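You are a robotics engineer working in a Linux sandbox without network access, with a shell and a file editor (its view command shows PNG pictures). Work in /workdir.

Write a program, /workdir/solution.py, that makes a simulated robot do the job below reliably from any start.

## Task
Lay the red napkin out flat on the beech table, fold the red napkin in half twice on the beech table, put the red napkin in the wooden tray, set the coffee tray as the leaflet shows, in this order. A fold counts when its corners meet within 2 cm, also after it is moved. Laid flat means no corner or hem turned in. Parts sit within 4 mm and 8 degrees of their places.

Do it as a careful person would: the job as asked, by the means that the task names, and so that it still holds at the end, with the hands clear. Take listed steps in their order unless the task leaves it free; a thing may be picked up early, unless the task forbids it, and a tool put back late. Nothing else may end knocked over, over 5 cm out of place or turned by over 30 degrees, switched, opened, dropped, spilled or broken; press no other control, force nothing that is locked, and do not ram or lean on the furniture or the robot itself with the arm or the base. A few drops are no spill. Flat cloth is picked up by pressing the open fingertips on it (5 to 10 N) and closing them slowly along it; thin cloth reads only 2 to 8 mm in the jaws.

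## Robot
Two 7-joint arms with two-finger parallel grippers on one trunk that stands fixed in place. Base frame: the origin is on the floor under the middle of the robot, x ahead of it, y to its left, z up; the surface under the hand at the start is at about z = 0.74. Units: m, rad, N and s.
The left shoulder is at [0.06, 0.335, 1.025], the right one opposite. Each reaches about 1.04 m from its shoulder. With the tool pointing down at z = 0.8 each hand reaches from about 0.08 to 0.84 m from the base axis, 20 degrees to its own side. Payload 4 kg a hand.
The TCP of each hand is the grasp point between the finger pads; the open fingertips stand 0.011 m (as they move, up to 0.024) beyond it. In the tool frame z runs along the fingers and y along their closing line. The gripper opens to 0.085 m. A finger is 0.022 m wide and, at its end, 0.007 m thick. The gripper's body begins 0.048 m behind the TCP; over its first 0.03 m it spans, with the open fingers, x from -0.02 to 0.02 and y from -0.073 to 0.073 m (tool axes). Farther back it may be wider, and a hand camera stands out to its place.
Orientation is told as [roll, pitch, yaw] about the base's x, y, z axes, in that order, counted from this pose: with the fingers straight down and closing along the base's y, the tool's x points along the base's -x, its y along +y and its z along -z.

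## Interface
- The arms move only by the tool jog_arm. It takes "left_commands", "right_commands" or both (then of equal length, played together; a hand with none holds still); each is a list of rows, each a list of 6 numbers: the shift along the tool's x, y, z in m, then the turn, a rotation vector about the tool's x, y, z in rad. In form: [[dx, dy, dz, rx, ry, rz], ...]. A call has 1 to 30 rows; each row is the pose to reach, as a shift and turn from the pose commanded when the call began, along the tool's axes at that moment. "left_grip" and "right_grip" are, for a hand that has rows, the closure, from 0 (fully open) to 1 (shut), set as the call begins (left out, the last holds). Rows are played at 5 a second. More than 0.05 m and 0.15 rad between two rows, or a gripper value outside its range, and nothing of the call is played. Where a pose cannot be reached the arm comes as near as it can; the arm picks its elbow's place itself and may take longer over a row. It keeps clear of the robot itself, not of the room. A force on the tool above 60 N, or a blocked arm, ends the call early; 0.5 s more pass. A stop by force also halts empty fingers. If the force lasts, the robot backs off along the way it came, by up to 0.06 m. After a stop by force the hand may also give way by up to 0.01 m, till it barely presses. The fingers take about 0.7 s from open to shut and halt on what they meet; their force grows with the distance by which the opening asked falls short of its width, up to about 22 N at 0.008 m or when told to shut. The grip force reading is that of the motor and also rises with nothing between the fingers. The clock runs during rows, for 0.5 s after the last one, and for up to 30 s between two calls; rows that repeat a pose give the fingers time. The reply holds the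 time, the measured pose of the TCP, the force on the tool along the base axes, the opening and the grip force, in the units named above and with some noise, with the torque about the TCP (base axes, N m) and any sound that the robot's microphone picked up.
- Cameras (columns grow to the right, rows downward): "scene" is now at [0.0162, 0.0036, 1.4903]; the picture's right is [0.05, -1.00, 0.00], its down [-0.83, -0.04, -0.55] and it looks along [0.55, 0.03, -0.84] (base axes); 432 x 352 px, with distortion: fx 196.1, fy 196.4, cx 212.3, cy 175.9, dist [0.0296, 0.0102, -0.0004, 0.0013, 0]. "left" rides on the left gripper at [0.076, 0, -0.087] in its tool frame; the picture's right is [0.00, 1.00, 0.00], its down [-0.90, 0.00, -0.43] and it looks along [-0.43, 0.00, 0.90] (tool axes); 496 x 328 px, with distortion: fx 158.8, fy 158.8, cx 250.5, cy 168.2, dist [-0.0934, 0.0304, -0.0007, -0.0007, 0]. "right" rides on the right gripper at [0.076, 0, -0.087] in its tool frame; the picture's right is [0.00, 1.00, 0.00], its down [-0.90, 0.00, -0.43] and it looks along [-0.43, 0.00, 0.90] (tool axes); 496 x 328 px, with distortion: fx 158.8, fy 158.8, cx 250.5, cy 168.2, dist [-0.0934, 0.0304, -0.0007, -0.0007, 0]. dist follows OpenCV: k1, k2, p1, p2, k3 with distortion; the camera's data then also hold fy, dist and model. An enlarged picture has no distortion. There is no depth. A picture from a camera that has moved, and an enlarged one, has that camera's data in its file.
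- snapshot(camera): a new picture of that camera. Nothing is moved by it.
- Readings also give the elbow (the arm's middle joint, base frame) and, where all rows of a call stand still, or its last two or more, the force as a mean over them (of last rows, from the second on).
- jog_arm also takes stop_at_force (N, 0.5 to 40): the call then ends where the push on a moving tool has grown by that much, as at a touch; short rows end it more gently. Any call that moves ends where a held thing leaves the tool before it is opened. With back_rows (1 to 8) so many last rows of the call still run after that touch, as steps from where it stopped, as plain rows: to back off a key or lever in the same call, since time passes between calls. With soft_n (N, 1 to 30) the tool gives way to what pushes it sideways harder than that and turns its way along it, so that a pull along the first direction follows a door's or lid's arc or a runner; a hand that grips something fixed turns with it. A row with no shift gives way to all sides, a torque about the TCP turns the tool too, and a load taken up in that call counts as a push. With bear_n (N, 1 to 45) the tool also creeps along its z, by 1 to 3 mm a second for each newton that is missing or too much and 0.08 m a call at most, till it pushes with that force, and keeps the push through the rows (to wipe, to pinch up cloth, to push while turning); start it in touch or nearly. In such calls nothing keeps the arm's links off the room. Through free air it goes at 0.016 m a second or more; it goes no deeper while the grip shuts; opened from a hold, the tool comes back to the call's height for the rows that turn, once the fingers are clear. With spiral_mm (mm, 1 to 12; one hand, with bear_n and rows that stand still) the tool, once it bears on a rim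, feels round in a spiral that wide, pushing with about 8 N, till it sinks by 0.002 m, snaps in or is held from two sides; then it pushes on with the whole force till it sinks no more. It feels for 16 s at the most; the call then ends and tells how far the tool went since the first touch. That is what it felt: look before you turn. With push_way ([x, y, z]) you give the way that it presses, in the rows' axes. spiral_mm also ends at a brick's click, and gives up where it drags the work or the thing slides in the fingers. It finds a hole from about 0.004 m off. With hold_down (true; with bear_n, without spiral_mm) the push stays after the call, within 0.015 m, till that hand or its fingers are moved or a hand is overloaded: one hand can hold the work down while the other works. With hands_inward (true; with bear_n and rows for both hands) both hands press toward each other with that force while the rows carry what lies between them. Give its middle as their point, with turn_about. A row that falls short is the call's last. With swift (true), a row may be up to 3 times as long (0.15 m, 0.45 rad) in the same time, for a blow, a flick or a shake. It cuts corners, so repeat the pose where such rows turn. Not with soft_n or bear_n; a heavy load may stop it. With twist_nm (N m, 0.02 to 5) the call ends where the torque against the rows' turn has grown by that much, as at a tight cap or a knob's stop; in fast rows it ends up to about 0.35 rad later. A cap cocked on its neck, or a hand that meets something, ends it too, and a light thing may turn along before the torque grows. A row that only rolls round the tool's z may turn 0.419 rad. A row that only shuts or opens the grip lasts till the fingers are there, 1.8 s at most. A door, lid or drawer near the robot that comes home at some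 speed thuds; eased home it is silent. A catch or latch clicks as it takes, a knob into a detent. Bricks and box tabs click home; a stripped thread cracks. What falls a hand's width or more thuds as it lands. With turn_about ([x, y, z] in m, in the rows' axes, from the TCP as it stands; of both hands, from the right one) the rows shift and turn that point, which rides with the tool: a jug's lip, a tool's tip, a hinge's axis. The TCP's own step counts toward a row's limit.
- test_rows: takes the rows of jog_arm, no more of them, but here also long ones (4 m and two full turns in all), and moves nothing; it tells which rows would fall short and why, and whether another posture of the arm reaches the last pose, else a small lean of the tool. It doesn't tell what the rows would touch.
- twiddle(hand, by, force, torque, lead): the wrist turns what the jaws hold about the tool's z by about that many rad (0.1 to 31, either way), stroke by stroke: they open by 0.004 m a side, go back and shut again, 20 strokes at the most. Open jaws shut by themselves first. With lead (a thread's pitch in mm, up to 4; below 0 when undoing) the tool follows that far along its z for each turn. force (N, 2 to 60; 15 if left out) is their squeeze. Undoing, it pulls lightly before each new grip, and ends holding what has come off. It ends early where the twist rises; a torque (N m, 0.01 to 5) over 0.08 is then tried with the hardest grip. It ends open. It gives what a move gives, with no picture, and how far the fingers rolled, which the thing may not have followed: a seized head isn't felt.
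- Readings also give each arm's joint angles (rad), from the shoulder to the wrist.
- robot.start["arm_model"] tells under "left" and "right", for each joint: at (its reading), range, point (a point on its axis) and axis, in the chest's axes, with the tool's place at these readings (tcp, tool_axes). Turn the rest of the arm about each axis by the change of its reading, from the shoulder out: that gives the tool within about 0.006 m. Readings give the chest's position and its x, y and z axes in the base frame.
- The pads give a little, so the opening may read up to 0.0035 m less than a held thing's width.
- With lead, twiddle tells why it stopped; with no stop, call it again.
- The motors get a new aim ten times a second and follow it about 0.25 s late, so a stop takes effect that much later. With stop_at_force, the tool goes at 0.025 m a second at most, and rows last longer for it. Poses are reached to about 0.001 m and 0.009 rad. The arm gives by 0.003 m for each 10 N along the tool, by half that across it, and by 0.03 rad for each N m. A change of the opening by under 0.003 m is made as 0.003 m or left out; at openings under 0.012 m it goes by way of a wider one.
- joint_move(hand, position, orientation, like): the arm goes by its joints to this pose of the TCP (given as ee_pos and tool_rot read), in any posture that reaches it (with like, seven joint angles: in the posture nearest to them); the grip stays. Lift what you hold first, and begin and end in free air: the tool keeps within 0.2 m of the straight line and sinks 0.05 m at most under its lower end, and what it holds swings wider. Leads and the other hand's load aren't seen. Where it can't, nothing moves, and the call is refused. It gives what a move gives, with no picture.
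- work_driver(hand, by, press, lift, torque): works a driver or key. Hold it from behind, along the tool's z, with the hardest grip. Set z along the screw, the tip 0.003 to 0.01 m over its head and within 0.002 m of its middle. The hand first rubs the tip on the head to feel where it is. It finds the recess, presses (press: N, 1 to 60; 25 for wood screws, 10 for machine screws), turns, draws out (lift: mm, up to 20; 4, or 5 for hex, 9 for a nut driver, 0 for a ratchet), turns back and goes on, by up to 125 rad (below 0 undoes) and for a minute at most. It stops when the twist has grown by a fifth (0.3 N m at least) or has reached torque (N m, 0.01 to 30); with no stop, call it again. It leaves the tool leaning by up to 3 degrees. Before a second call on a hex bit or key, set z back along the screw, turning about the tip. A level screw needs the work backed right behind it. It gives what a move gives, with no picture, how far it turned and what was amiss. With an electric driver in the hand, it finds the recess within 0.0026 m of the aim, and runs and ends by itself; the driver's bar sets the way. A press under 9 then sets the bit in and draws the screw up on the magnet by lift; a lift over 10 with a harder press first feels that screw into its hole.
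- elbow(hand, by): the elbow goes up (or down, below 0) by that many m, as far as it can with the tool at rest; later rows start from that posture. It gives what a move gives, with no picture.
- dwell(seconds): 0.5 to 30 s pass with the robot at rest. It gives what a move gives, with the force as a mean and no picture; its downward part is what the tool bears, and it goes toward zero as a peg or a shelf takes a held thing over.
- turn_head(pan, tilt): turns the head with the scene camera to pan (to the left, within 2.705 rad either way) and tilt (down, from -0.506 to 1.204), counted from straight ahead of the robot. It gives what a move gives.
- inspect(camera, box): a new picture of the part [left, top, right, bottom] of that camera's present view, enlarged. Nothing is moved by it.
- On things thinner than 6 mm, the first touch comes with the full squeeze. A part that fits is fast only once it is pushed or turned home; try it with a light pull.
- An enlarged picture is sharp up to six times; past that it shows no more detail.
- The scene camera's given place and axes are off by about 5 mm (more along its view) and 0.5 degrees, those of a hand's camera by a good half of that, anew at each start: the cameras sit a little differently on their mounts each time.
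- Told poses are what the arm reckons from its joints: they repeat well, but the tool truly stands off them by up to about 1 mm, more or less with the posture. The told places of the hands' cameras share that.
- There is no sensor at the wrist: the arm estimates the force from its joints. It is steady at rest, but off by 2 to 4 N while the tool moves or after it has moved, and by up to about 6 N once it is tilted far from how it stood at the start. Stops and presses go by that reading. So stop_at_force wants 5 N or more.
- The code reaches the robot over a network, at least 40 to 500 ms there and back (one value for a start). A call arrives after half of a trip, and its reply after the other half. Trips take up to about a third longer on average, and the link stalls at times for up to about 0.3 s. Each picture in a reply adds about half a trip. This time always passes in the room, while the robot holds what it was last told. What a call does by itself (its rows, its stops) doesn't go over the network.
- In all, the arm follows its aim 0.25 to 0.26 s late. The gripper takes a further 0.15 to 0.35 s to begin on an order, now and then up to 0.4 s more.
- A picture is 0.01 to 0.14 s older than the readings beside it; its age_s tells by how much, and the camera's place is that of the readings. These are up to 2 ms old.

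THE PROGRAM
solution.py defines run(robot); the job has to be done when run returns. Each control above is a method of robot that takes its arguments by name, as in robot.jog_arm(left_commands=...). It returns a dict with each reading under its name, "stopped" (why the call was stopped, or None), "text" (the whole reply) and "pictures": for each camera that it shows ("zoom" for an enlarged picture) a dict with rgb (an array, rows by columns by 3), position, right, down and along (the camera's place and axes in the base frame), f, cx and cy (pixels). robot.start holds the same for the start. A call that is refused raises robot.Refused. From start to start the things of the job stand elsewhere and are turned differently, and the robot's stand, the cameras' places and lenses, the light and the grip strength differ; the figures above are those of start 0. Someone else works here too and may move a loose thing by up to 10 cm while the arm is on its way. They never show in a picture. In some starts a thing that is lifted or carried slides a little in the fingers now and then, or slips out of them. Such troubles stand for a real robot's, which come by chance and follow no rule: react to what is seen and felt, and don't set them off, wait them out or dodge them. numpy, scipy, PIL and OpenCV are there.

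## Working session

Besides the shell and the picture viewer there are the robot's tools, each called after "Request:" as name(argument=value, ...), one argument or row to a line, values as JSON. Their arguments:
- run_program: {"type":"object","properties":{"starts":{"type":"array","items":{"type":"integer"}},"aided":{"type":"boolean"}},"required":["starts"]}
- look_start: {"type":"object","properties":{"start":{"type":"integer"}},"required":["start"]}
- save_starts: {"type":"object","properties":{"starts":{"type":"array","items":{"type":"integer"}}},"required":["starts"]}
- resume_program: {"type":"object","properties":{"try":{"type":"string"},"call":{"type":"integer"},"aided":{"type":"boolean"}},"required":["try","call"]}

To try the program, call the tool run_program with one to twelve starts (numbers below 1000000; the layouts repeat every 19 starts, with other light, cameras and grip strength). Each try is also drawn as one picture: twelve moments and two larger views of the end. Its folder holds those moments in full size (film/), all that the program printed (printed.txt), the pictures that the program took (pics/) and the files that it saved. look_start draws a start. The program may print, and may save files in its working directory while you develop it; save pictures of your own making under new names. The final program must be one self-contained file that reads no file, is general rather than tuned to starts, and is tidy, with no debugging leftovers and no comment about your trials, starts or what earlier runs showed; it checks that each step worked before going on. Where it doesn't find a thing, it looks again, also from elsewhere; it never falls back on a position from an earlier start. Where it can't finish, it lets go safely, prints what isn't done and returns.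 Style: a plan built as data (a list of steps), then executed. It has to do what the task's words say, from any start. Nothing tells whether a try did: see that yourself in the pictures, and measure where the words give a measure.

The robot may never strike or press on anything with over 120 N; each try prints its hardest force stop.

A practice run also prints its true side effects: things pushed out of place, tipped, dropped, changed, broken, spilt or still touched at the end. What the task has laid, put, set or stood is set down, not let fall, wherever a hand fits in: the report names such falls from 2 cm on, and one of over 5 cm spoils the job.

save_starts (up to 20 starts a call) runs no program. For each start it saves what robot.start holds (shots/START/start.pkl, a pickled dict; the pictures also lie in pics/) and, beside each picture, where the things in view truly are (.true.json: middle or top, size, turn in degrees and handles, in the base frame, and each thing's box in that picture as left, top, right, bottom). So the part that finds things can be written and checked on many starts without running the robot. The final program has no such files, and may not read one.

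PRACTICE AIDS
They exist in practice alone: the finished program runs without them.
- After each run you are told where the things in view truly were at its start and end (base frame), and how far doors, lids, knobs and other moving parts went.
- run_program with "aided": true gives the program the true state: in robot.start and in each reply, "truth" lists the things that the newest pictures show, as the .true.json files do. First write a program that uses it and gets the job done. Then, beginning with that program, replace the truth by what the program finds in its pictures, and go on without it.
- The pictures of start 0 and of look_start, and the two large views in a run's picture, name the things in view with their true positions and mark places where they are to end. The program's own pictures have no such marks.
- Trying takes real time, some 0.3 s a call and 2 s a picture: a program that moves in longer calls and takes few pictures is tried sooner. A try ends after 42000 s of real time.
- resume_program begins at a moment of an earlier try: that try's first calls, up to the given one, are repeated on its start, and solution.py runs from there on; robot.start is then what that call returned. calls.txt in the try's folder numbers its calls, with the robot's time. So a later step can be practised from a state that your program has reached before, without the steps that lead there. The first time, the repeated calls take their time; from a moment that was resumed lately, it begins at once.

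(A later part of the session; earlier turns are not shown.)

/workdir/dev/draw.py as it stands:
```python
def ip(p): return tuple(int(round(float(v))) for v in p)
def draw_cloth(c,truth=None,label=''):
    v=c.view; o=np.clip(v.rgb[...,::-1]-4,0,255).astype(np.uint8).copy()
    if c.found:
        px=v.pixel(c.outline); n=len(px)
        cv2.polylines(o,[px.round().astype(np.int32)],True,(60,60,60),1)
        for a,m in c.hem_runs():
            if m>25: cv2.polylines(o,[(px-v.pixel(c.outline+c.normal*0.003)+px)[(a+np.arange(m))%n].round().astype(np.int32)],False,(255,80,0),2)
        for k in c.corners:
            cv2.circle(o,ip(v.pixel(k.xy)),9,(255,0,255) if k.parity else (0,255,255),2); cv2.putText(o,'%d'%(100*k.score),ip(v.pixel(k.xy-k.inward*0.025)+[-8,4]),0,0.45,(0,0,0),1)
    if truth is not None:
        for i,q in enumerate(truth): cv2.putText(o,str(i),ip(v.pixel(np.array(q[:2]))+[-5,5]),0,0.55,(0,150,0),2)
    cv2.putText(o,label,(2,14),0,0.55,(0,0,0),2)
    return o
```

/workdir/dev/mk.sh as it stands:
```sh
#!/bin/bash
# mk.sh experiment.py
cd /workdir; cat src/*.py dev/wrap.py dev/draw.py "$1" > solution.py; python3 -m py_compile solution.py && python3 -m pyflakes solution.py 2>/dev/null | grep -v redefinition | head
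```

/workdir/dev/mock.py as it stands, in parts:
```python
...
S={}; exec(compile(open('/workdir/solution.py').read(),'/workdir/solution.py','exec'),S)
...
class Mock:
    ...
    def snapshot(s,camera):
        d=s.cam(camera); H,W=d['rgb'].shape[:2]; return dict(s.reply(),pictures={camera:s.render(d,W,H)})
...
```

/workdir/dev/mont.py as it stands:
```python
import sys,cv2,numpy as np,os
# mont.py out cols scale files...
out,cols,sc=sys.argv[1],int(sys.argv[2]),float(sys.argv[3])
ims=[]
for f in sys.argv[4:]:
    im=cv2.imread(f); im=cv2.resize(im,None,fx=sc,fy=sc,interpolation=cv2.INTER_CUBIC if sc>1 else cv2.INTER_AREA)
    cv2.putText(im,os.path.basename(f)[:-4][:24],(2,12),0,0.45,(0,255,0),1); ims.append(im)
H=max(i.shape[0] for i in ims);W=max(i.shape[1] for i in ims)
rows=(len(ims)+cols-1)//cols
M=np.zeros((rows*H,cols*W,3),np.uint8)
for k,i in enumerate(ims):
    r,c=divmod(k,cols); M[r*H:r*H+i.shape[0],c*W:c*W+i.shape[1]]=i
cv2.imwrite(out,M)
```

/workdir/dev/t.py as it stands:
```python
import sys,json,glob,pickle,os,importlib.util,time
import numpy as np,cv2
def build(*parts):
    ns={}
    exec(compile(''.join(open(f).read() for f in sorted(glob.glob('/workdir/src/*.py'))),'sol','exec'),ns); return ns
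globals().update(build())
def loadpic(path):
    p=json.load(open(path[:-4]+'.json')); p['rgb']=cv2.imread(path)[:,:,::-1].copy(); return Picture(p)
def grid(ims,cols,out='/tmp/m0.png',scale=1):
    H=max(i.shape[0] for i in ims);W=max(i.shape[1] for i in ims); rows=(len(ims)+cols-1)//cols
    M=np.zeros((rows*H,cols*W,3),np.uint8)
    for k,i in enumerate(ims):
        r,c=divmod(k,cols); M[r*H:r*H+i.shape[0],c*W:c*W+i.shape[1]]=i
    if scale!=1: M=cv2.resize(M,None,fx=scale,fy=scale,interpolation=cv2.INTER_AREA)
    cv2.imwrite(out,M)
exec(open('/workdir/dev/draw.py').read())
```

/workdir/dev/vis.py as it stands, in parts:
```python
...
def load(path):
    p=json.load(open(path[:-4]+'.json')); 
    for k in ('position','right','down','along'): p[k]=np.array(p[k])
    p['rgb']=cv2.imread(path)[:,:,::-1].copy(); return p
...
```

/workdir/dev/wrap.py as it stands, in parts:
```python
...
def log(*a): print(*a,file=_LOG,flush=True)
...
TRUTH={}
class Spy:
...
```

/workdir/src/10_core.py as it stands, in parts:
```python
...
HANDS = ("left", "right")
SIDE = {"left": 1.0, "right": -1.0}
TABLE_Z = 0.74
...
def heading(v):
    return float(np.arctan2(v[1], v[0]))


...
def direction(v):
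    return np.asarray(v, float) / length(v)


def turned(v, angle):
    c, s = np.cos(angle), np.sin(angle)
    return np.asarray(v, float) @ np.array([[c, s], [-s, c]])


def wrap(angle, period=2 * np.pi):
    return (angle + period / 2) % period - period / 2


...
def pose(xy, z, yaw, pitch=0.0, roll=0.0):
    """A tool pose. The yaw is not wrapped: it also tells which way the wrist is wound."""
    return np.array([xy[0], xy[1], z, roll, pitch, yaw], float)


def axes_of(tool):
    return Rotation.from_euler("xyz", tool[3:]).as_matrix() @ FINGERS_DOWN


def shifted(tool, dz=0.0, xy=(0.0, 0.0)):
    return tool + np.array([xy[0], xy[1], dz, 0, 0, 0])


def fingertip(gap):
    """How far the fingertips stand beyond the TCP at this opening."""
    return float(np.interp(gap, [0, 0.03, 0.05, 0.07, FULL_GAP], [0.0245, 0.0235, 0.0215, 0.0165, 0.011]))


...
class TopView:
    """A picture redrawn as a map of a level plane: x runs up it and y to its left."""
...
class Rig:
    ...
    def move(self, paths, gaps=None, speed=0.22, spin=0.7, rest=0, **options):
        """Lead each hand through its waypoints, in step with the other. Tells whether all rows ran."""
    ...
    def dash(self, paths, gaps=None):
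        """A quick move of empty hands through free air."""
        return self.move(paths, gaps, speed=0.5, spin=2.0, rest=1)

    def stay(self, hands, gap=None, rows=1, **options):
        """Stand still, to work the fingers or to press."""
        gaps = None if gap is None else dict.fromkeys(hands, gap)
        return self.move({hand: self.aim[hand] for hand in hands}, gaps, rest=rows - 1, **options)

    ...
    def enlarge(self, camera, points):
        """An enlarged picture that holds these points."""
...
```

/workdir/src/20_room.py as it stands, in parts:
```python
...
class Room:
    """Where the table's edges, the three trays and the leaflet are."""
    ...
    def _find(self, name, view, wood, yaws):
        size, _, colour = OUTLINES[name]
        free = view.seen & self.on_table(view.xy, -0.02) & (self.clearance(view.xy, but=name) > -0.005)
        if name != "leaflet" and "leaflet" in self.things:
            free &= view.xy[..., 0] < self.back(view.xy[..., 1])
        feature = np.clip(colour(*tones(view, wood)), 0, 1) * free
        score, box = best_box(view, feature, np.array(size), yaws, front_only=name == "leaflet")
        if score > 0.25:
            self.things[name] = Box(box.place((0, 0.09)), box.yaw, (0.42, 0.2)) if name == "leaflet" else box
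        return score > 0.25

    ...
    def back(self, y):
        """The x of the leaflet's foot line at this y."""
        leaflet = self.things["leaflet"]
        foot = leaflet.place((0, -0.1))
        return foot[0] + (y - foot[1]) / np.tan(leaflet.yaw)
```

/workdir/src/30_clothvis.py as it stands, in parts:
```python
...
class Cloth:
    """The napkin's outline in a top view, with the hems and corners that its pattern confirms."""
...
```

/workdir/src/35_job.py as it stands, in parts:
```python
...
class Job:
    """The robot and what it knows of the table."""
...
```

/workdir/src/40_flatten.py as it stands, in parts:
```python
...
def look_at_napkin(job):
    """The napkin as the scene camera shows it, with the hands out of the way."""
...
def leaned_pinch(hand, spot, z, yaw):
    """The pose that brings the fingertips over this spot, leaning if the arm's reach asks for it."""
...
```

View /tmp/m0.png

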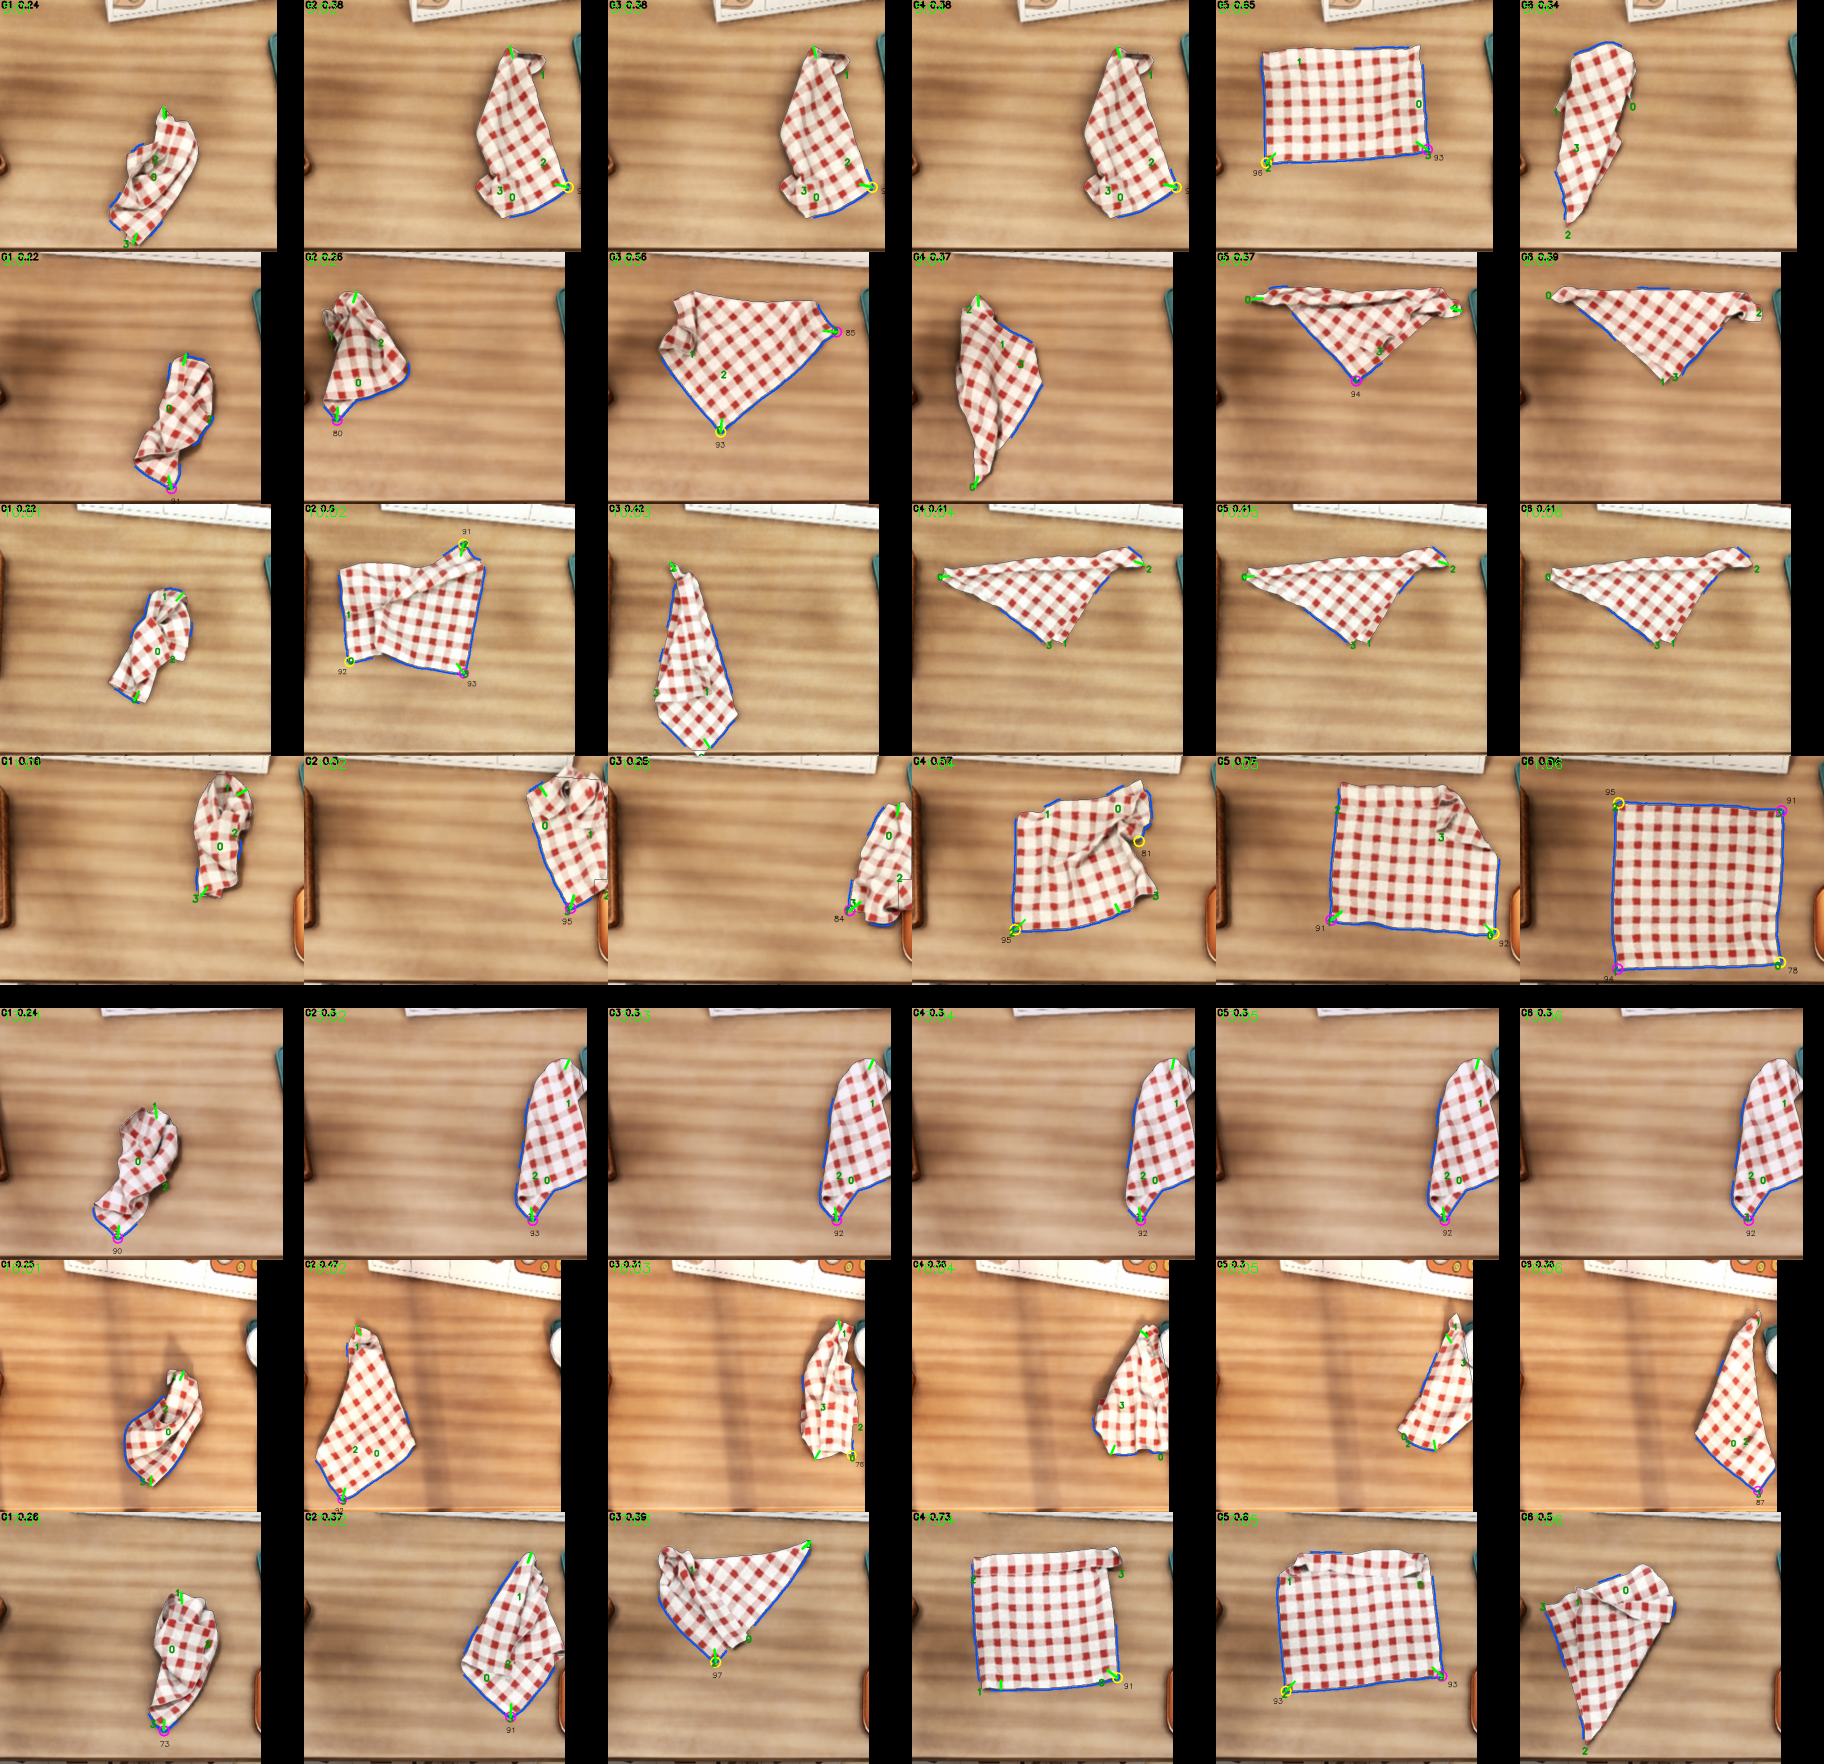

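```bash
cd /workdir; cat > dev/cyc.py <<'E'
import sys,re,glob
run=sys.argv[1]
for s in sys.argv[2].split(','):
    print('==',s); out=''
    for l in open(f'runs/{run}_start{s}/log.txt'):
        if l.startswith('LOOK'):
            if out: print(out)
            out='%s c%s op %s '%(l.split()[1],l.split()[3],l.split('TRUE')[1].split()[0]); on=False
        elif l.startswith('TAKE'): out+=' '.join(re.findall(r"\('(\w+)'",l))
        elif l.startswith('TOOK'): out+=' NONE' if 'None' in l else ''
        elif l.startswith('#') and 'jog' in l and out:
            g=[round(1000*float(x),1) for x in re.findall(r'gap ([-\d.]+)',l)]
            F=re.findall(r'F\[(.*?)\]',l); P=[eval(x) for x in re.findall(r'[LR] (\[.*?\])',l)]
            st=re.search(r' t [\d.]+ (.*?) ?[LR] \[',l).group(1).strip()[:28]
            if "_grip': 1.0" in l: on=True; out+=' |close %s'%g
            elif on and "_grip': 0." in l: on=False
            elif on and 'bear_n' not in l:
                sp=round(sum((a-b)**2 for a,b in zip(*P))**.5,3) if len(P)==2 else ''
                out+=' |%s%s %s%s'%('STR ' if 'stop_at' in l else '',sp,g,(' !'+st) if st else '')+(' Fy%s'%[int(eval(f)[1]) for f in F] if 'stop_at' in l else '')
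        elif l.startswith('     [') and 'reach' in l: out+=' [reach:%s]'%l[l.index('reach'):][:60]
    print(out)
E
python3 dev/cyc.py 005 5,9,10,11,16,17; python3 dev/mont.py /tmp/m0.png 4 0.9 runs/005_start0/pics/0{19,20}_*.png runs/005_start3/pics/0{19,20}_*.png runs/005_start1/pics/0{19,20}_*.png runs/005_start8/pics/0{20,21}_*.png
```

```text
== 5
01 c18 op 0.24 fold fold |close [1.6, 3.6] |0.201 [0.0, 2.0] |STR 0.361 [0.0, 2.0] Fy[-1, 1] |0.362 [0.0, 2.0]
02 c32 op 0.38 fold corner [reach:reach, approached as far as the arm can: row 5 (row 5: joint] NONE
03 c37 op 0.38 fold corner [reach:reach, approached as far as the arm can: row 5 (row 5: joint] NONE
04 c42 op 0.38 fold corner [reach:reach, approached as far as the arm can: row 5 (row 5: joint] |close [3.6, 2.4] |0.222 [1.6, 2.0] |STR 0.26 [1.6, 2.4] !stopped in row 1 (right hand Fy[-1, 0] |0.246 [1.6, 2.0]
05 c56 op 0.65 corner corner |close [2.0, 2.0] |0.235 [2.0, 0.0] |0.247 [2.0, 0.0]
06 c69 op 0.34 
== 9
01 c17 op 0.22 fold corner |close [2.9, 0.6] |0.18 [2.6, 0.3] |STR 0.361 [2.6, 0.3] Fy[-1, 1] |0.363 [2.6, 0.3]
02 c32 op 0.26 fold corner |close [3.2, 1.6] |0.18 [2.9, 1.6] |STR 0.273 [2.6, 1.6] !stopped in row 2 (left hand) Fy[0, 1] |0.257 [2.6, 1.6]
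03 c46 op 0.56 corner corner |close [2.6, 1.6] |0.225 [1.9, 0.0] |STR 0.246 [1.9, 0.0] Fy[-1, 2] |0.245 [1.9, 0.0]
04 c60 op 0.37 fold fold [reach:reach, approached as far as the arm can: row 5 (row 5: joint] |close [1.6, 3.5] |0.295 [1.6, 3.2] |STR 0.358 [1.6, 3.2] Fy[-4, 4] |0.361 [1.6, 3.2]
05 c75 op 0.37 fold fold |close [1.9, 3.2] |0.344 [1.9, 2.9] |STR 0.362 [1.9, 2.9] Fy[-2, 2] |0.362 [1.9, 2.9] [reach:reach, approached as far as the arm can: row 2 (row 2: the a] |0.359 [1.9, 2.9]
06 c92 op 0.39 
== 10
01 c18 op 0.22 fold fold [reach:reach, approached as far as the arm can: row 5 (row 5: the a] |close [10.0, 1.6] |0.17 [8.8, 1.6] |STR 0.21 [8.1, 1.6] !stopped in row 1 (right hand Fy[-4, 2] |0.199 [3.2, 1.6]
02 c32 op 0.6 corner corner |close [2.0, 0.0] |0.197 [2.0, 0.0] !stopped in row 3 (right hand |0.199 [2.0, 0.0] |STR 0.247 [2.0, 0.0] Fy[-1, 0] |0.247 [2.0, 0.0]
03 c47 op 0.42 fold fold |close [2.3, 2.0] |0.314 [2.3, 1.6] |STR 0.38 [2.3, 1.6] Fy[-4, 3] |0.378 [2.3, 1.6]
04 c61 op 0.41 fold fold NONE
05 c68 op 0.41 fold fold NONE
06 c75 op 0.41 
== 11
01 c17 op 0.18 fold fold |close [6.8, 2.2] |0.151 [0.0, 2.2] !stopped in row 8 (left hand) |0.156 [0.0, 2.2] |STR 0.357 [0.0, 2.2] Fy[0, 1] |0.365 [0.0, 2.2]
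02 c32 op 0.3 corner fold |close [1.1, 2.9] |0.169 [0.0, 1.4] |STR 0.36 [0.0, 1.4] Fy[0, 2] |0.361 [0.0, 1.4]
03 c46 op 0.25 corner fold |close [2.5, 2.2] |0.138 [1.4, 2.2] |STR 0.163 [1.4, 2.2] !stopped in row 1 (left hand) Fy[-4, 2] |0.151 [1.4, 2.2]
04 c60 op 0.57 corner hem |close [2.2, 1.4] |0.142 [2.2, 1.4] |0.15 [2.2, 1.4]
05 c73 op 0.77 corner corner |close [1.1, 2.2] |0.229 [1.1, 2.2] |STR 0.245 [1.1, 2.2] Fy[-2, 2] |0.249 [0.0, 2.2]
06 c87 op 0.94 
== 16
01 c18 op 0.25 fold fold |close [1.9, 1.2] |0.201 [1.9, 0.8] |STR 0.361 [1.9, 0.8] Fy[-1, 2] |0.362 [1.9, 0.8]
02 c32 op 0.47 corner fold [reach:reach, approached as far as the arm can: row 6 (row 6: joint] |close [1.6, 2.4] |0.296 [0.0, 2.4] |STR 0.359 [0.0, 2.4] Fy[-1, 2] |0.361 [0.0, 2.4]
03 c46 op 0.31 fold fold |close [0.0, 2.4] |0.239 [0.0, 2.4] |STR 0.361 [0.0, 2.4] Fy[-1, 2] |0.361 [0.0, 2.4]
04 c60 op 0.36 fold fold |close [0.4, 1.9] |0.219 [0.4, 1.9] |STR 0.36 [0.4, 1.9] Fy[0, 1] |0.359 [0.4, 1.9]
05 c74 op 0.3 fold fold |close [1.6, 1.9] |0.217 [0.0, 1.9] |STR 0.362 [0.0, 1.9] Fy[-1, 1] |0.361 [0.0, 1.9]
06 c88 op 0.36 
== 17
01 c17 op 0.26 fold fold |close [0.0, 1.9] |0.213 [0.0, 1.9] !stopped in row 3 (left hand) |0.215 [0.0, 1.9] |STR 0.361 [0.0, 1.9] Fy[0, 0] |0.361 [0.0, 1.9]
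02 c32 op 0.37 fold corner [reach:reach, approached as far as the arm can: row 5 (row 5: joint] |close [2.2, 1.1] |0.234 [2.2, 0.7] |STR 0.294 [2.2, 0.7] !stopped in row 2 (right hand Fy[-2, 3] |0.284 [2.2, 0.0] !stopped in row 20 (right han |0.28 [2.2, 0.0]
03 c47 op 0.39 corner fold |close [1.9, 9.6] |0.23 [1.9, 9.6] |STR 0.253 [1.9, 9.6] !stopped in row 1 (right hand Fy[-2, 2] |0.241 [1.9, 9.6]
04 c61 op 0.73 hem corner |close [2.2, 1.9] |0.169 [2.2, 1.9] |0.179 [2.2, 1.9]
05 c74 op 0.8 corner corner |close [1.9, 0.7] |0.231 [1.9, 0.4] |STR 0.248 [1.9, 0.4] Fy[0, 1] |0.247 [1.9, 0.4]
06 c88 op 0.5 [ WARN:0@0.016] global loadsave.cpp:275 findDecoder imread_('runs/005_start0/pics/020_*.png'): can't open/read file: check file path/integrity
Traceback (most recent call last):
  File "/workdir/dev/mont.py", line 6, in <module>
    im=cv2.imread(f); im=cv2.resize(im,None,fx=sc,fy=sc,interpolation=cv2.INTER_CUBIC if sc>1 else cv2.INTER_AREA)
                         ~~~~~~~~~~^^^^^^^^^^^^^^^^^^^^^^^^^^^^^^^^^^^^^^^^^^^^^^^^^^^^^^^^^^^^^^^^^^^^^^^^^^^^^^^
cv2.error: OpenCV(4.12.0) /io/opencv/modules/imgproc/src/resize.cpp:4208: error: (-215:Assertion failed) !ssize.empty() in function 'resize'
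```

View /tmp/m0.png

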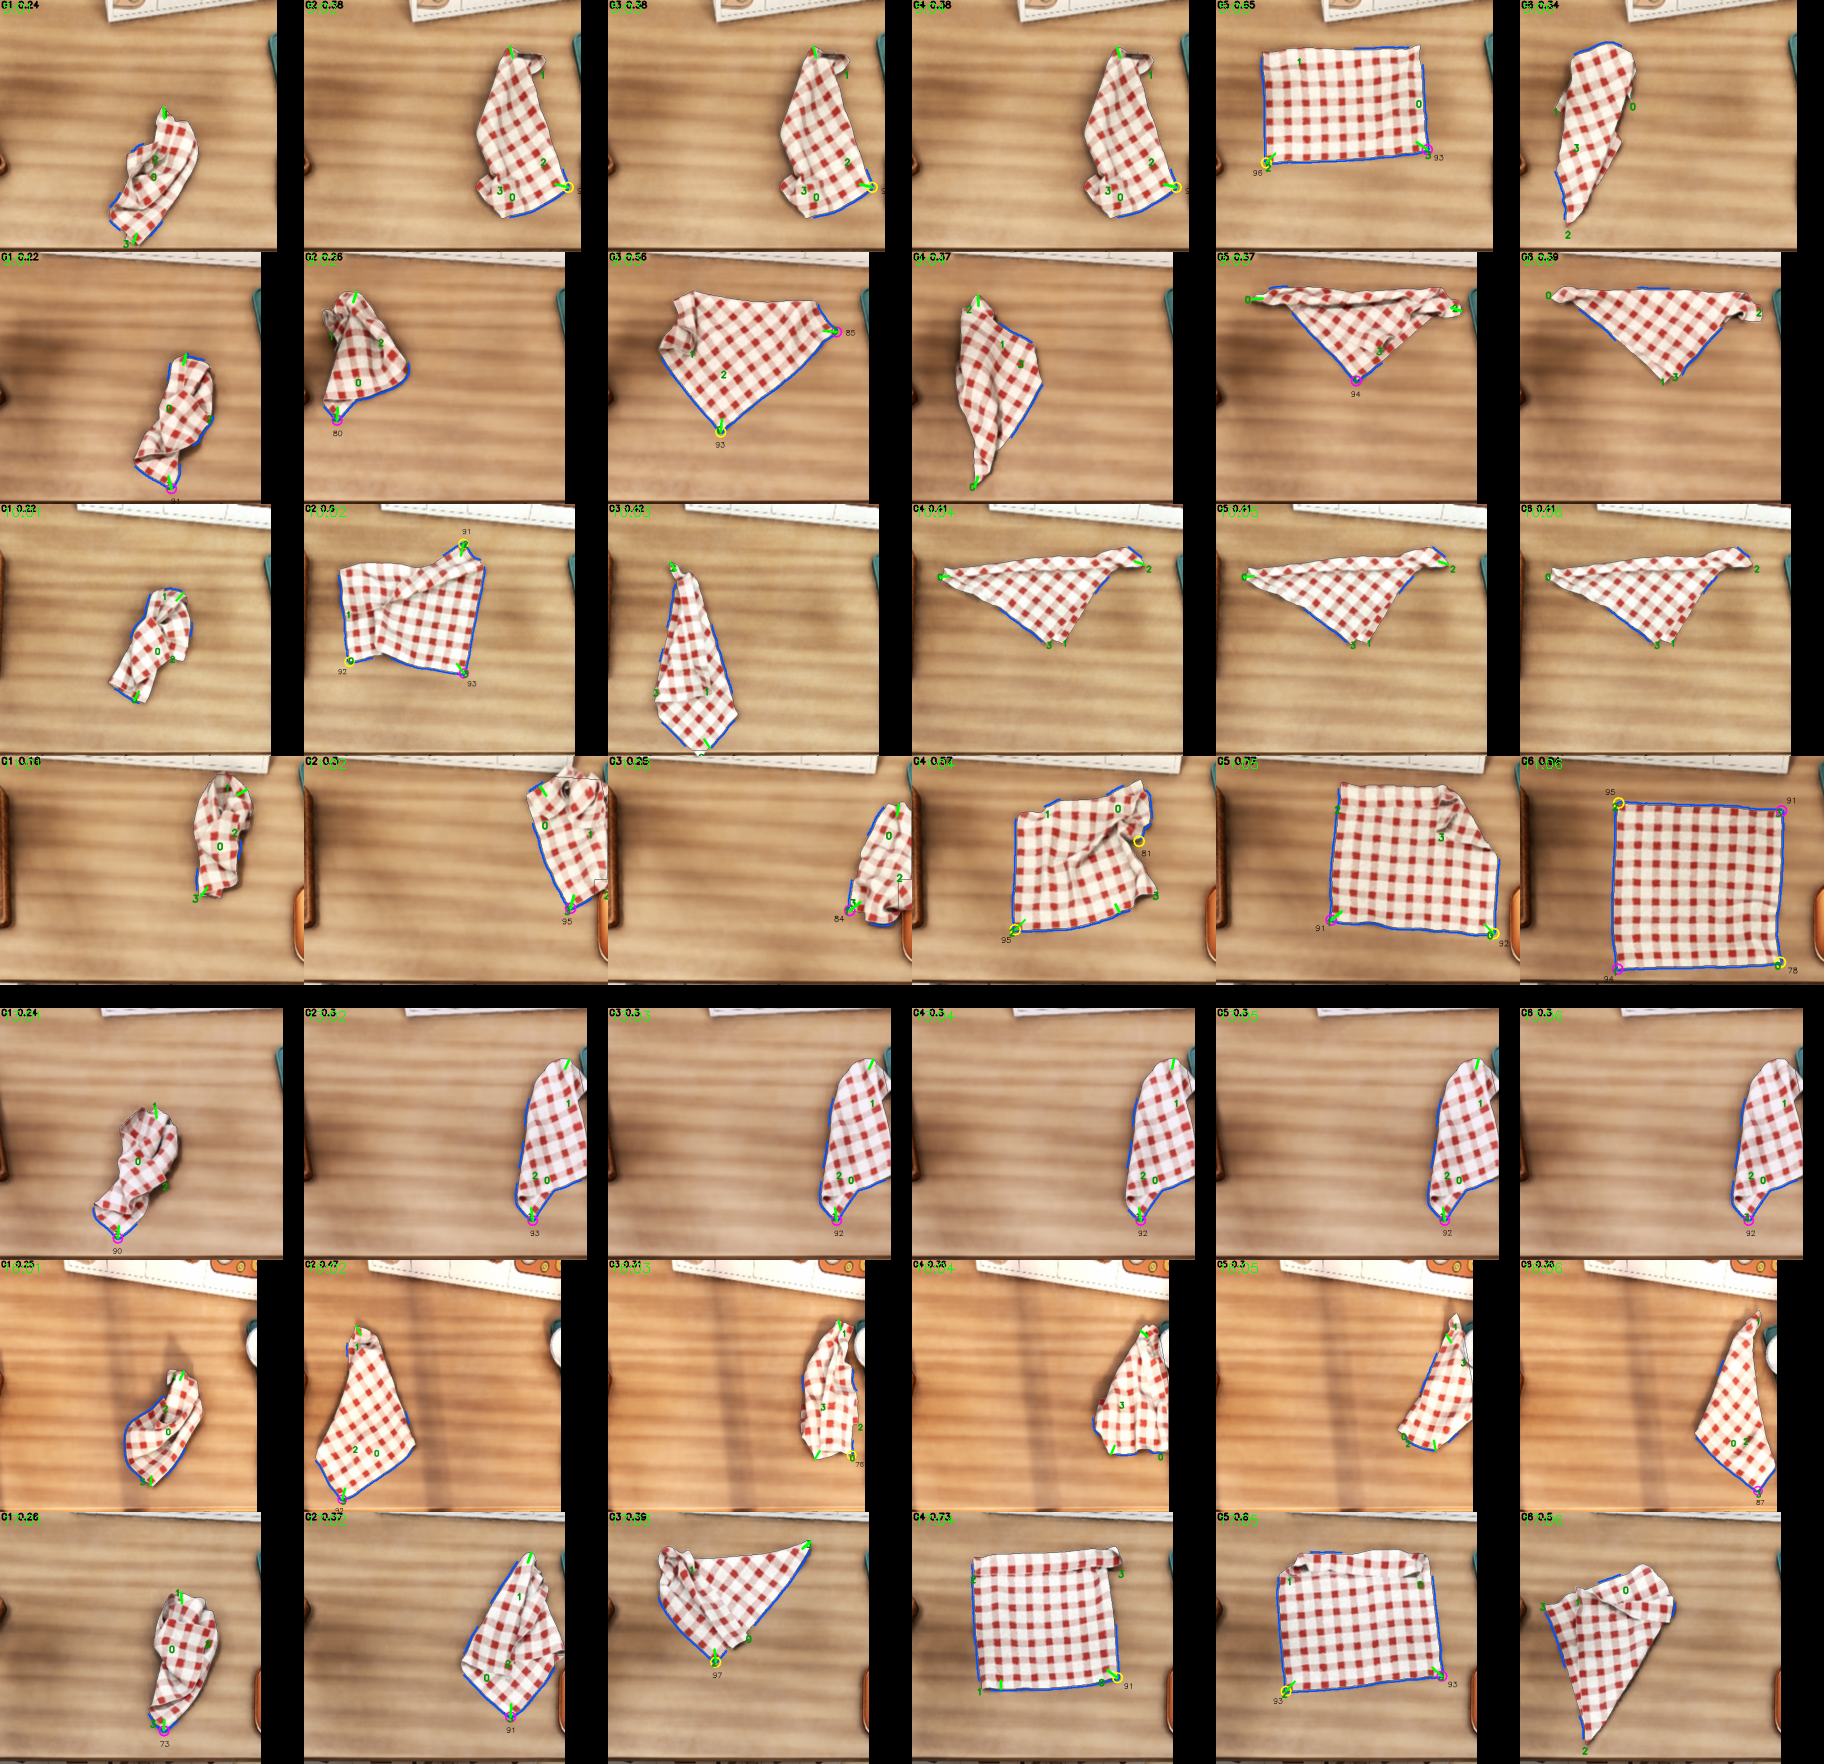

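```bash
cd /workdir; ls runs/005_start0/pics | grep png | tr '\n' ' '; cat > /tmp/a.py <<'E'
exec(open('/workdir/dev/t.py').read())
import re
ims=[]
for s,k in ((0,0),(1,0),(3,0),(8,0),(13,1),(10,3)):
    d=f'runs/005_start{s}'; L=open(d+'/log.txt').read().split('\n')
    i=[j for j,l in enumerate(L) if l.startswith('TAKE')][k]; T=eval(L[i][5:])
    ns=[int(l.split()[0][1:]) for l in L[i:i+8] if 'snapshot' in l]
    for h,n in zip(T,ns):
        f=[g for g in sorted(glob.glob(d+f'/pics/*_{h}.png')) if abs(int(g.split('/')[-1][:3])-n)<=1][0]
        p=np.array(T[h][1]); v=TopView(loadpic(f),p-0.065,p+0.065); c=Cloth(v,v.xy[...,0]>0.21)
        o=draw_cloth(c,None,f'{s}{h[0]} {c.found}'); cv2.circle(o,(65,65),3,(0,255,0),-1); ims.append(o)
grid(ims,6,scale=1.6)
E
python3 /tmp/a.py; grep -h reach runs/005_start*/log.txt | cut -c1-230 | sort | uniq -c | sort -rn | head -8
```

```text
000_left.png 000_right.png 000_scene.png 003_scene.png 005_left.png 006_scene.png 008_left.png 017_left.png 019_zoom.png 022_left.png 023_right.png 025_zoom.png 028_left.png 029_right.png 031_zoom.png 034_left.png 035_right.png 037_zoom.png 040_left.png 041_right.png 043_zoom.png 046_left.png 047_right.png 049_zoom.png       1      ['right hand out of reach, approached as far as the arm can: row 6 (row 6: joint 4 at its end (1 is at the shoulder); short by 0.073 m and 0.157 rad)']
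      1      ['right hand out of reach, approached as far as the arm can: row 5 (row 5: joint 4 at its end (1 is at the shoulder); short by 0.014 m and 0.035 rad)']
      1      ['left hand out of reach, approached as far as the arm can: row 6 (row 6: joint 4 at its end (1 is at the shoulder); short by 0.056 m and 0.105 rad)']
      1      ['left hand out of reach, approached as far as the arm can: row 6 (row 6: joint 4 at its end (1 is at the shoulder); short by 0.054 m and 0.105 rad)']
      1      ['left hand out of reach, approached as far as the arm can: row 5 (row 5: the arm would meet the other arm; short by 0.013 m and 0.035 rad)', 'right hand out of reach, approached as far as the arm can: row 5 (row 5: the arm w
      1      ['left hand out of reach, approached as far as the arm can: row 5 (row 5: joint 4 at its end (1 is at the shoulder); short by 0.035 m and 0.087 rad)']
      1      ['left hand out of reach, approached as far as the arm can: row 5 (row 5: joint 4 at its end (1 is at the shoulder); short by 0.028 m and 0.105 rad)']
      1      ['left hand out of reach, approached as far as the arm can: row 5 (row 5: joint 4 at its end (1 is at the shoulder); short by 0.028 m and 0.07 rad)']Traceback (most recent call last):
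  File "/tmp/a.py", line 9, in <module>
    f=[g for g in sorted(glob.glob(d+f'/pics/*_{h}.png')) if abs(int(g.split('/')[-1][:3])-n)<=1][0]
      ~~~~~~~~~~~~~~~~~~~~~~~~~~~~~~~~~~~~~~~~~~~~~~~~~~~~~~~~~~~~~~~~~~~~~~~~~~~~~~~~~~~~~~~~~~~^^^
IndexError: list index out of range
```

```bash
cd /workdir; sed -n '1,3p;14,24p' runs/005_start0/calls.txt | cut -c1-120; tail -3 runs/005_start11/calls.txt | cut -c1-100; cat >> dev/t.py <<'E'
def picmap(d):
    """log call number -> picture file"""
    ns=[int(l.split()[0][1:]) for l in open(d+'/log.txt') if l.startswith('#') and l.split()[1] in('snapshot','inspect')]
    fs=[f for f in sorted(glob.glob(d+'/pics/*.png')) if not f.split('/')[-1].startswith('000')]
    return dict(zip(ns,fs[-len(ns):] if len(fs)>len(ns) else fs))
E
sed -i "s|        f=\[g for g.*|        f=picmap(d)[n]|" /tmp/a.py; python3 /tmp/a.py
```

```text
1 1.1 s turn_head
2 2.9 s jog_arm
3 3.0 s snapshot
14 17.8 s jog_arm
15 17.9 s snapshot
16 20.0 s jog_arm
17 20.1 s inspect
18 23.9 s jog_arm
19 23.9 s snapshot
20 24.1 s snapshot
21 27.5 s jog_arm
22 27.6 s inspect
23 31.3 s jog_arm
24 31.5 s snapshot
85 168.7 s jog_arm
86 171.5 s jog_arm
87 171.6 s inspect
```

View /tmp/m0.png

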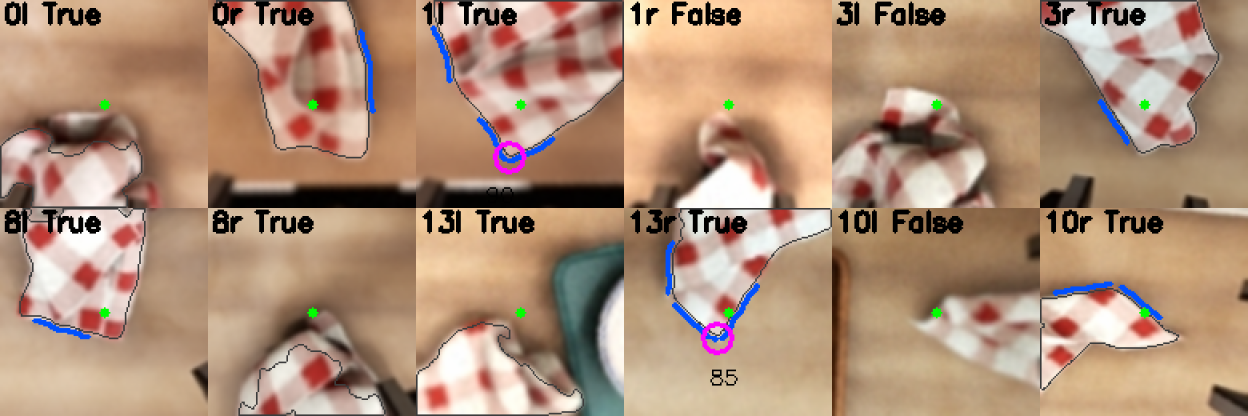

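```bash
cd /workdir; cat > dev/e4.py <<'E'
SPREADS=5
def corners_true():
    return np.array(TRUTH['red napkin']['own_corners'])[:,:2]
def close_up(job,hands,tag):
    rig=job.rig
    for h in hands:
        rig.snapshot(h); t=rig.aim[h]; p=t[:3]+0.02*axes_of(t)[:,2]
        P=rig.enlarge(h,p+0.045*np.array([(1,1,0),(1,-1,0),(-1,1,0),(-1,-1,0)]))
        cv2.imwrite('top_%s%s.png'%(tag,h[0]),P.rgb[...,::-1])
def far_pinch(job,par,g):
    rig=job.rig; C=corners_true(); far=np.argsort(-C[:,0])[:2]; far=far[np.argsort(-C[far,1])]
    u=direction(C[far[1]]-C[far[0]]); v=turned(u,-np.pi/2); spots={}; yaws={}
    for h,i in zip(HANDS,far):
        uu=u*SIDE[h]; a,b=0.015,g/2+0.005
        spots[h]=C[i]+(uu*a+v*b if par else uu*b+v*a)
        yaws[h]=wrap(heading(u)+np.pi/2)+(SIDE[h]*np.pi/2 if par else 0)
    rig.dash({h:[pose(spots[h],0.95,yaws[h]),pose(spots[h],0.82,yaws[h])] for h in HANDS},dict.fromkeys(HANDS,g))
    rig.move({h:pose(spots[h],TABLE_Z+fingertip(g)+0.004,yaws[h]) for h in HANDS},speed=0.15)
    sl={h:(0*u if par else u*SIDE[h]*g/2) for h in HANDS}
    rig.move({h:[rig.aim[h]]*3+[shifted(rig.aim[h],xy=sl[h])] for h in HANDS},speed=0.04,bear_n=7)
    rig.stay(HANDS,gap=0.0,rows=4,bear_n=7)
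    return u,v,sl
def run(robot):
    job=Job(Spy(robot)); rig=job.rig
    try:
        job.room=Room(rig.snapshot('scene')); look_at_napkin(job)
        for tag,par,g in (('A',True,0.03),('B',False,0.03)):
            u,v,sl=far_pinch(job,par,g); base={h:rig.aim[h].copy() for h in HANDS}
            close_up(job,HANDS,tag+'0')
            rig.move({h:shifted(base[h],0.12,v*0.06) for h in HANDS}); close_up(job,HANDS,tag+'1')
            rig.move({h:[shifted(base[h],0.02,-v*0.005),shifted(base[h],0.003,-v*0.005)] for h in HANDS},speed=0.15)
            rig.stay(HANDS,rows=2,bear_n=4); rig.stay(HANDS,gap=g+0.004,rows=3,bear_n=4)
            if not par: rig.move({h:shifted(rig.aim[h],xy=-sl[h]*1.2) for h in HANDS},speed=0.04,bear_n=4)
            close_up(job,HANDS,tag+'2')
            rig.move({h:shifted(rig.aim[h],0.06) for h in HANDS},speed=0.12)
            look_at_napkin(job)
        C=corners_true(); near=np.argsort(C[:,0])[:2]; near=near[np.argsort(-C[near,1])]
        u,v,sl=far_pinch(job,True,0.03); base={h:rig.aim[h].copy() for h in HANDS}
        goal={h:C[i]+u*SIDE[h]*0.015-v*0.005 for h,i in zip(HANDS,near)}
        path={h:[leaned_pinch(h,base[h][:2]+(goal[h]-base[h][:2])*f,0.766+z,base[h][5]) for f,z in ((0.05,0.04),(0.25,0.09),(0.5,0.11),(0.75,0.085),(0.93,0.04),(1,0.012))] for h in HANDS}
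        rig.move(path,speed=0.15,rest=1); close_up(job,HANDS,'F0')
        rig.stay(HANDS,gap=0.03,rows=3); close_up(job,HANDS,'F1')
        rig.move({h:shifted(rig.aim[h],0.06) for h in HANDS},speed=0.12); close_up(job,HANDS,'F2')
        look_at_napkin(job)
    except Exception: log(_tb.format_exc()); print(_tb.format_exc()[-300:])
E
dev/mk.sh dev/e4.py; cat > /tmp/m.py <<'E'
exec(open('/workdir/dev/mock.py').read().split("if __name__")[0])
m=Mock(11,[sorted(glob.glob('/workdir/runs/005_start11/pics/*_zoom.png'))[-1]])
m.start['truth']=[dict(name='red napkin',lies_open=1,own_corners=[[0.231, -0.092, 0.749], [0.22, 0.197, 0.741], [0.513, 0.197, 0.744], [0.502, -0.093, 0.741]])]
S['run'](m)
E
python3 /tmp/m.py; grep -c . /tmp/mock/log.txt; grep jog /tmp/mock/log.txt | sed -n '2,5p;20,26p' | cut -c1-200 | sed 's/F\[[^]]*\]//g'
```

```text
le "/workdir/solution.py", line 943, in run
    job.room=Room(rig.snapshot('scene')); look_at_napkin(job)
             ~~~~^^^^^^^^^^^^^^^^^^^^^^^
  File "/workdir/solution.py", line 348, in __init__
    raise StepFailed(f"the {name} is not to be seen")
StepFailed: the coffee tray is not to be seen

8
```

```bash
cd /workdir; cat > /tmp/a.py <<'E'
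exec(open('/workdir/dev/t.py').read())
ns=build(); bb=ns['best_box']; sc=[]; ims=[]
def spy(view,f,*a,**k):
    r=bb(view,f,*a,**k); sc.append(round(r[0],2)); spy.f=f; spy.v=view; return r
ns['best_box']=spy
for f in sorted(glob.glob('runs/005*/pics/003_scene.png'))+['shots/11/pics/000_scene.png']:
    sc.clear()
    try: ns['Room'](loadpic(f))
    except Exception as e: ims+=[np.clip(spy.v.rgb[...,::-1],0,255).astype(np.uint8),np.dstack([spy.f*255]*3).astype(np.uint8)]
    print(f.split('/')[1],sc,end='; ')
grid(ims,2)
E
python3 /tmp/a.py
```

```text
005_start0 [0.65, 0.56, 0.91, 0.7]; 005_start1 [0.67, 0.62, 0.9, 0.71]; 005_start11 [0.67, 0.57, 0.89, 0.66]; 005_start13 [0.61, 0.55, 0.88, 0.66]; 005_start17 [0.69, 0.67, 0.9, 0.75]; 005_start2 [0.62, 0.66, 0.81, 0.0]; 005_start3 [0.7, 0.69, 0.92, 0.74]; 005_start9 [0.71, 0.68, 0.91, 0.7]; 11 [0.68, 0.76, 0.87, 0.77]; 
```

```bash
cd /workdir; cat > /tmp/a.py <<'E'
exec(open('/workdir/dev/t.py').read())
ns=build(); bb=ns['best_box']; ims=[]
def spy(view,f,*a,**k):
    r=bb(view,f,*a,**k)
    if k.get('front_only'): print(r[0],r[1].centre,np.degrees(r[1].yaw)); ims.extend([np.clip(view.rgb[...,::-1],0,255).astype(np.uint8),np.dstack([f*255]*3).astype(np.uint8)])
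    return r
ns['best_box']=spy
try: ns['Room'](loadpic('runs/005_start2/pics/003_scene.png'))
except Exception as e: pass
grid(ims,2)
E
python3 /tmp/a.py
```

```text
0.8092164993286133 [ 0.164 -0.564] -90.0
```

```bash
cd /workdir; python3 - <<'E'
s=open('src/20_room.py').read()
s=s.replace('''        if name != "leaflet" and "leaflet" in self.things:
            free &= view.xy[..., 0] < self.back(view.xy[..., 1])
''','''        if name == "leaflet":
            free &= (view.xy[..., 0] > self.front + 0.2) & (np.abs(view.xy[..., 1]) < 0.5)
        elif "leaflet" in self.things:
            free &= view.xy[..., 0] < self.back(view.xy[..., 1])
''')
open('src/20_room.py','w').write(s)
E
cat > /tmp/a.py <<'E'
exec(open('/workdir/dev/t.py').read())
ims=[]
for s in [0, 1, 2, 3, 5, 8, 9, 10, 11, 13, 16, 17]:
    f=sorted(glob.glob(f'runs/005_start{s}/pics/*_scene.png'))[1]; P=loadpic(f); R=Room(P)
    T={t['name']:t for t in json.load(open(f'shots/{s}/pics/000_scene.true.json'))['things']}; tb=T['beech table']['top']
    print(s,round(1000*(R.front-tb[0]+.395)),round(1000*(R.left-tb[1]-.615)),(1000*(R.things['wooden tray'].centre-T['wooden tray']['centre'][:2])).round(),end='; ')
    if s in(2,3,16): ims.append(P.rgb[...,::-1])
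grid(ims,3)
E
python3 /tmp/a.py
```

```text
0 -7 1 [-7. -5.]; 1 -7 1 [-10.  -1.]; 2 -31 9 [-9.  6.]; 3 -21 3 [-24.   2.]; 5 1 3 [ 1. -3.]; 8 1 5 [ 8. -1.]; 9 5 -3 [12. -4.]; 10 1 5 [ 9. -4.]; 11 -3 -3 [-1. -0.]; 13 3 7 [15.  5.]; 16 3 3 [ 3. -5.]; 17 -1 -1 [ 8. -3.]; 
```

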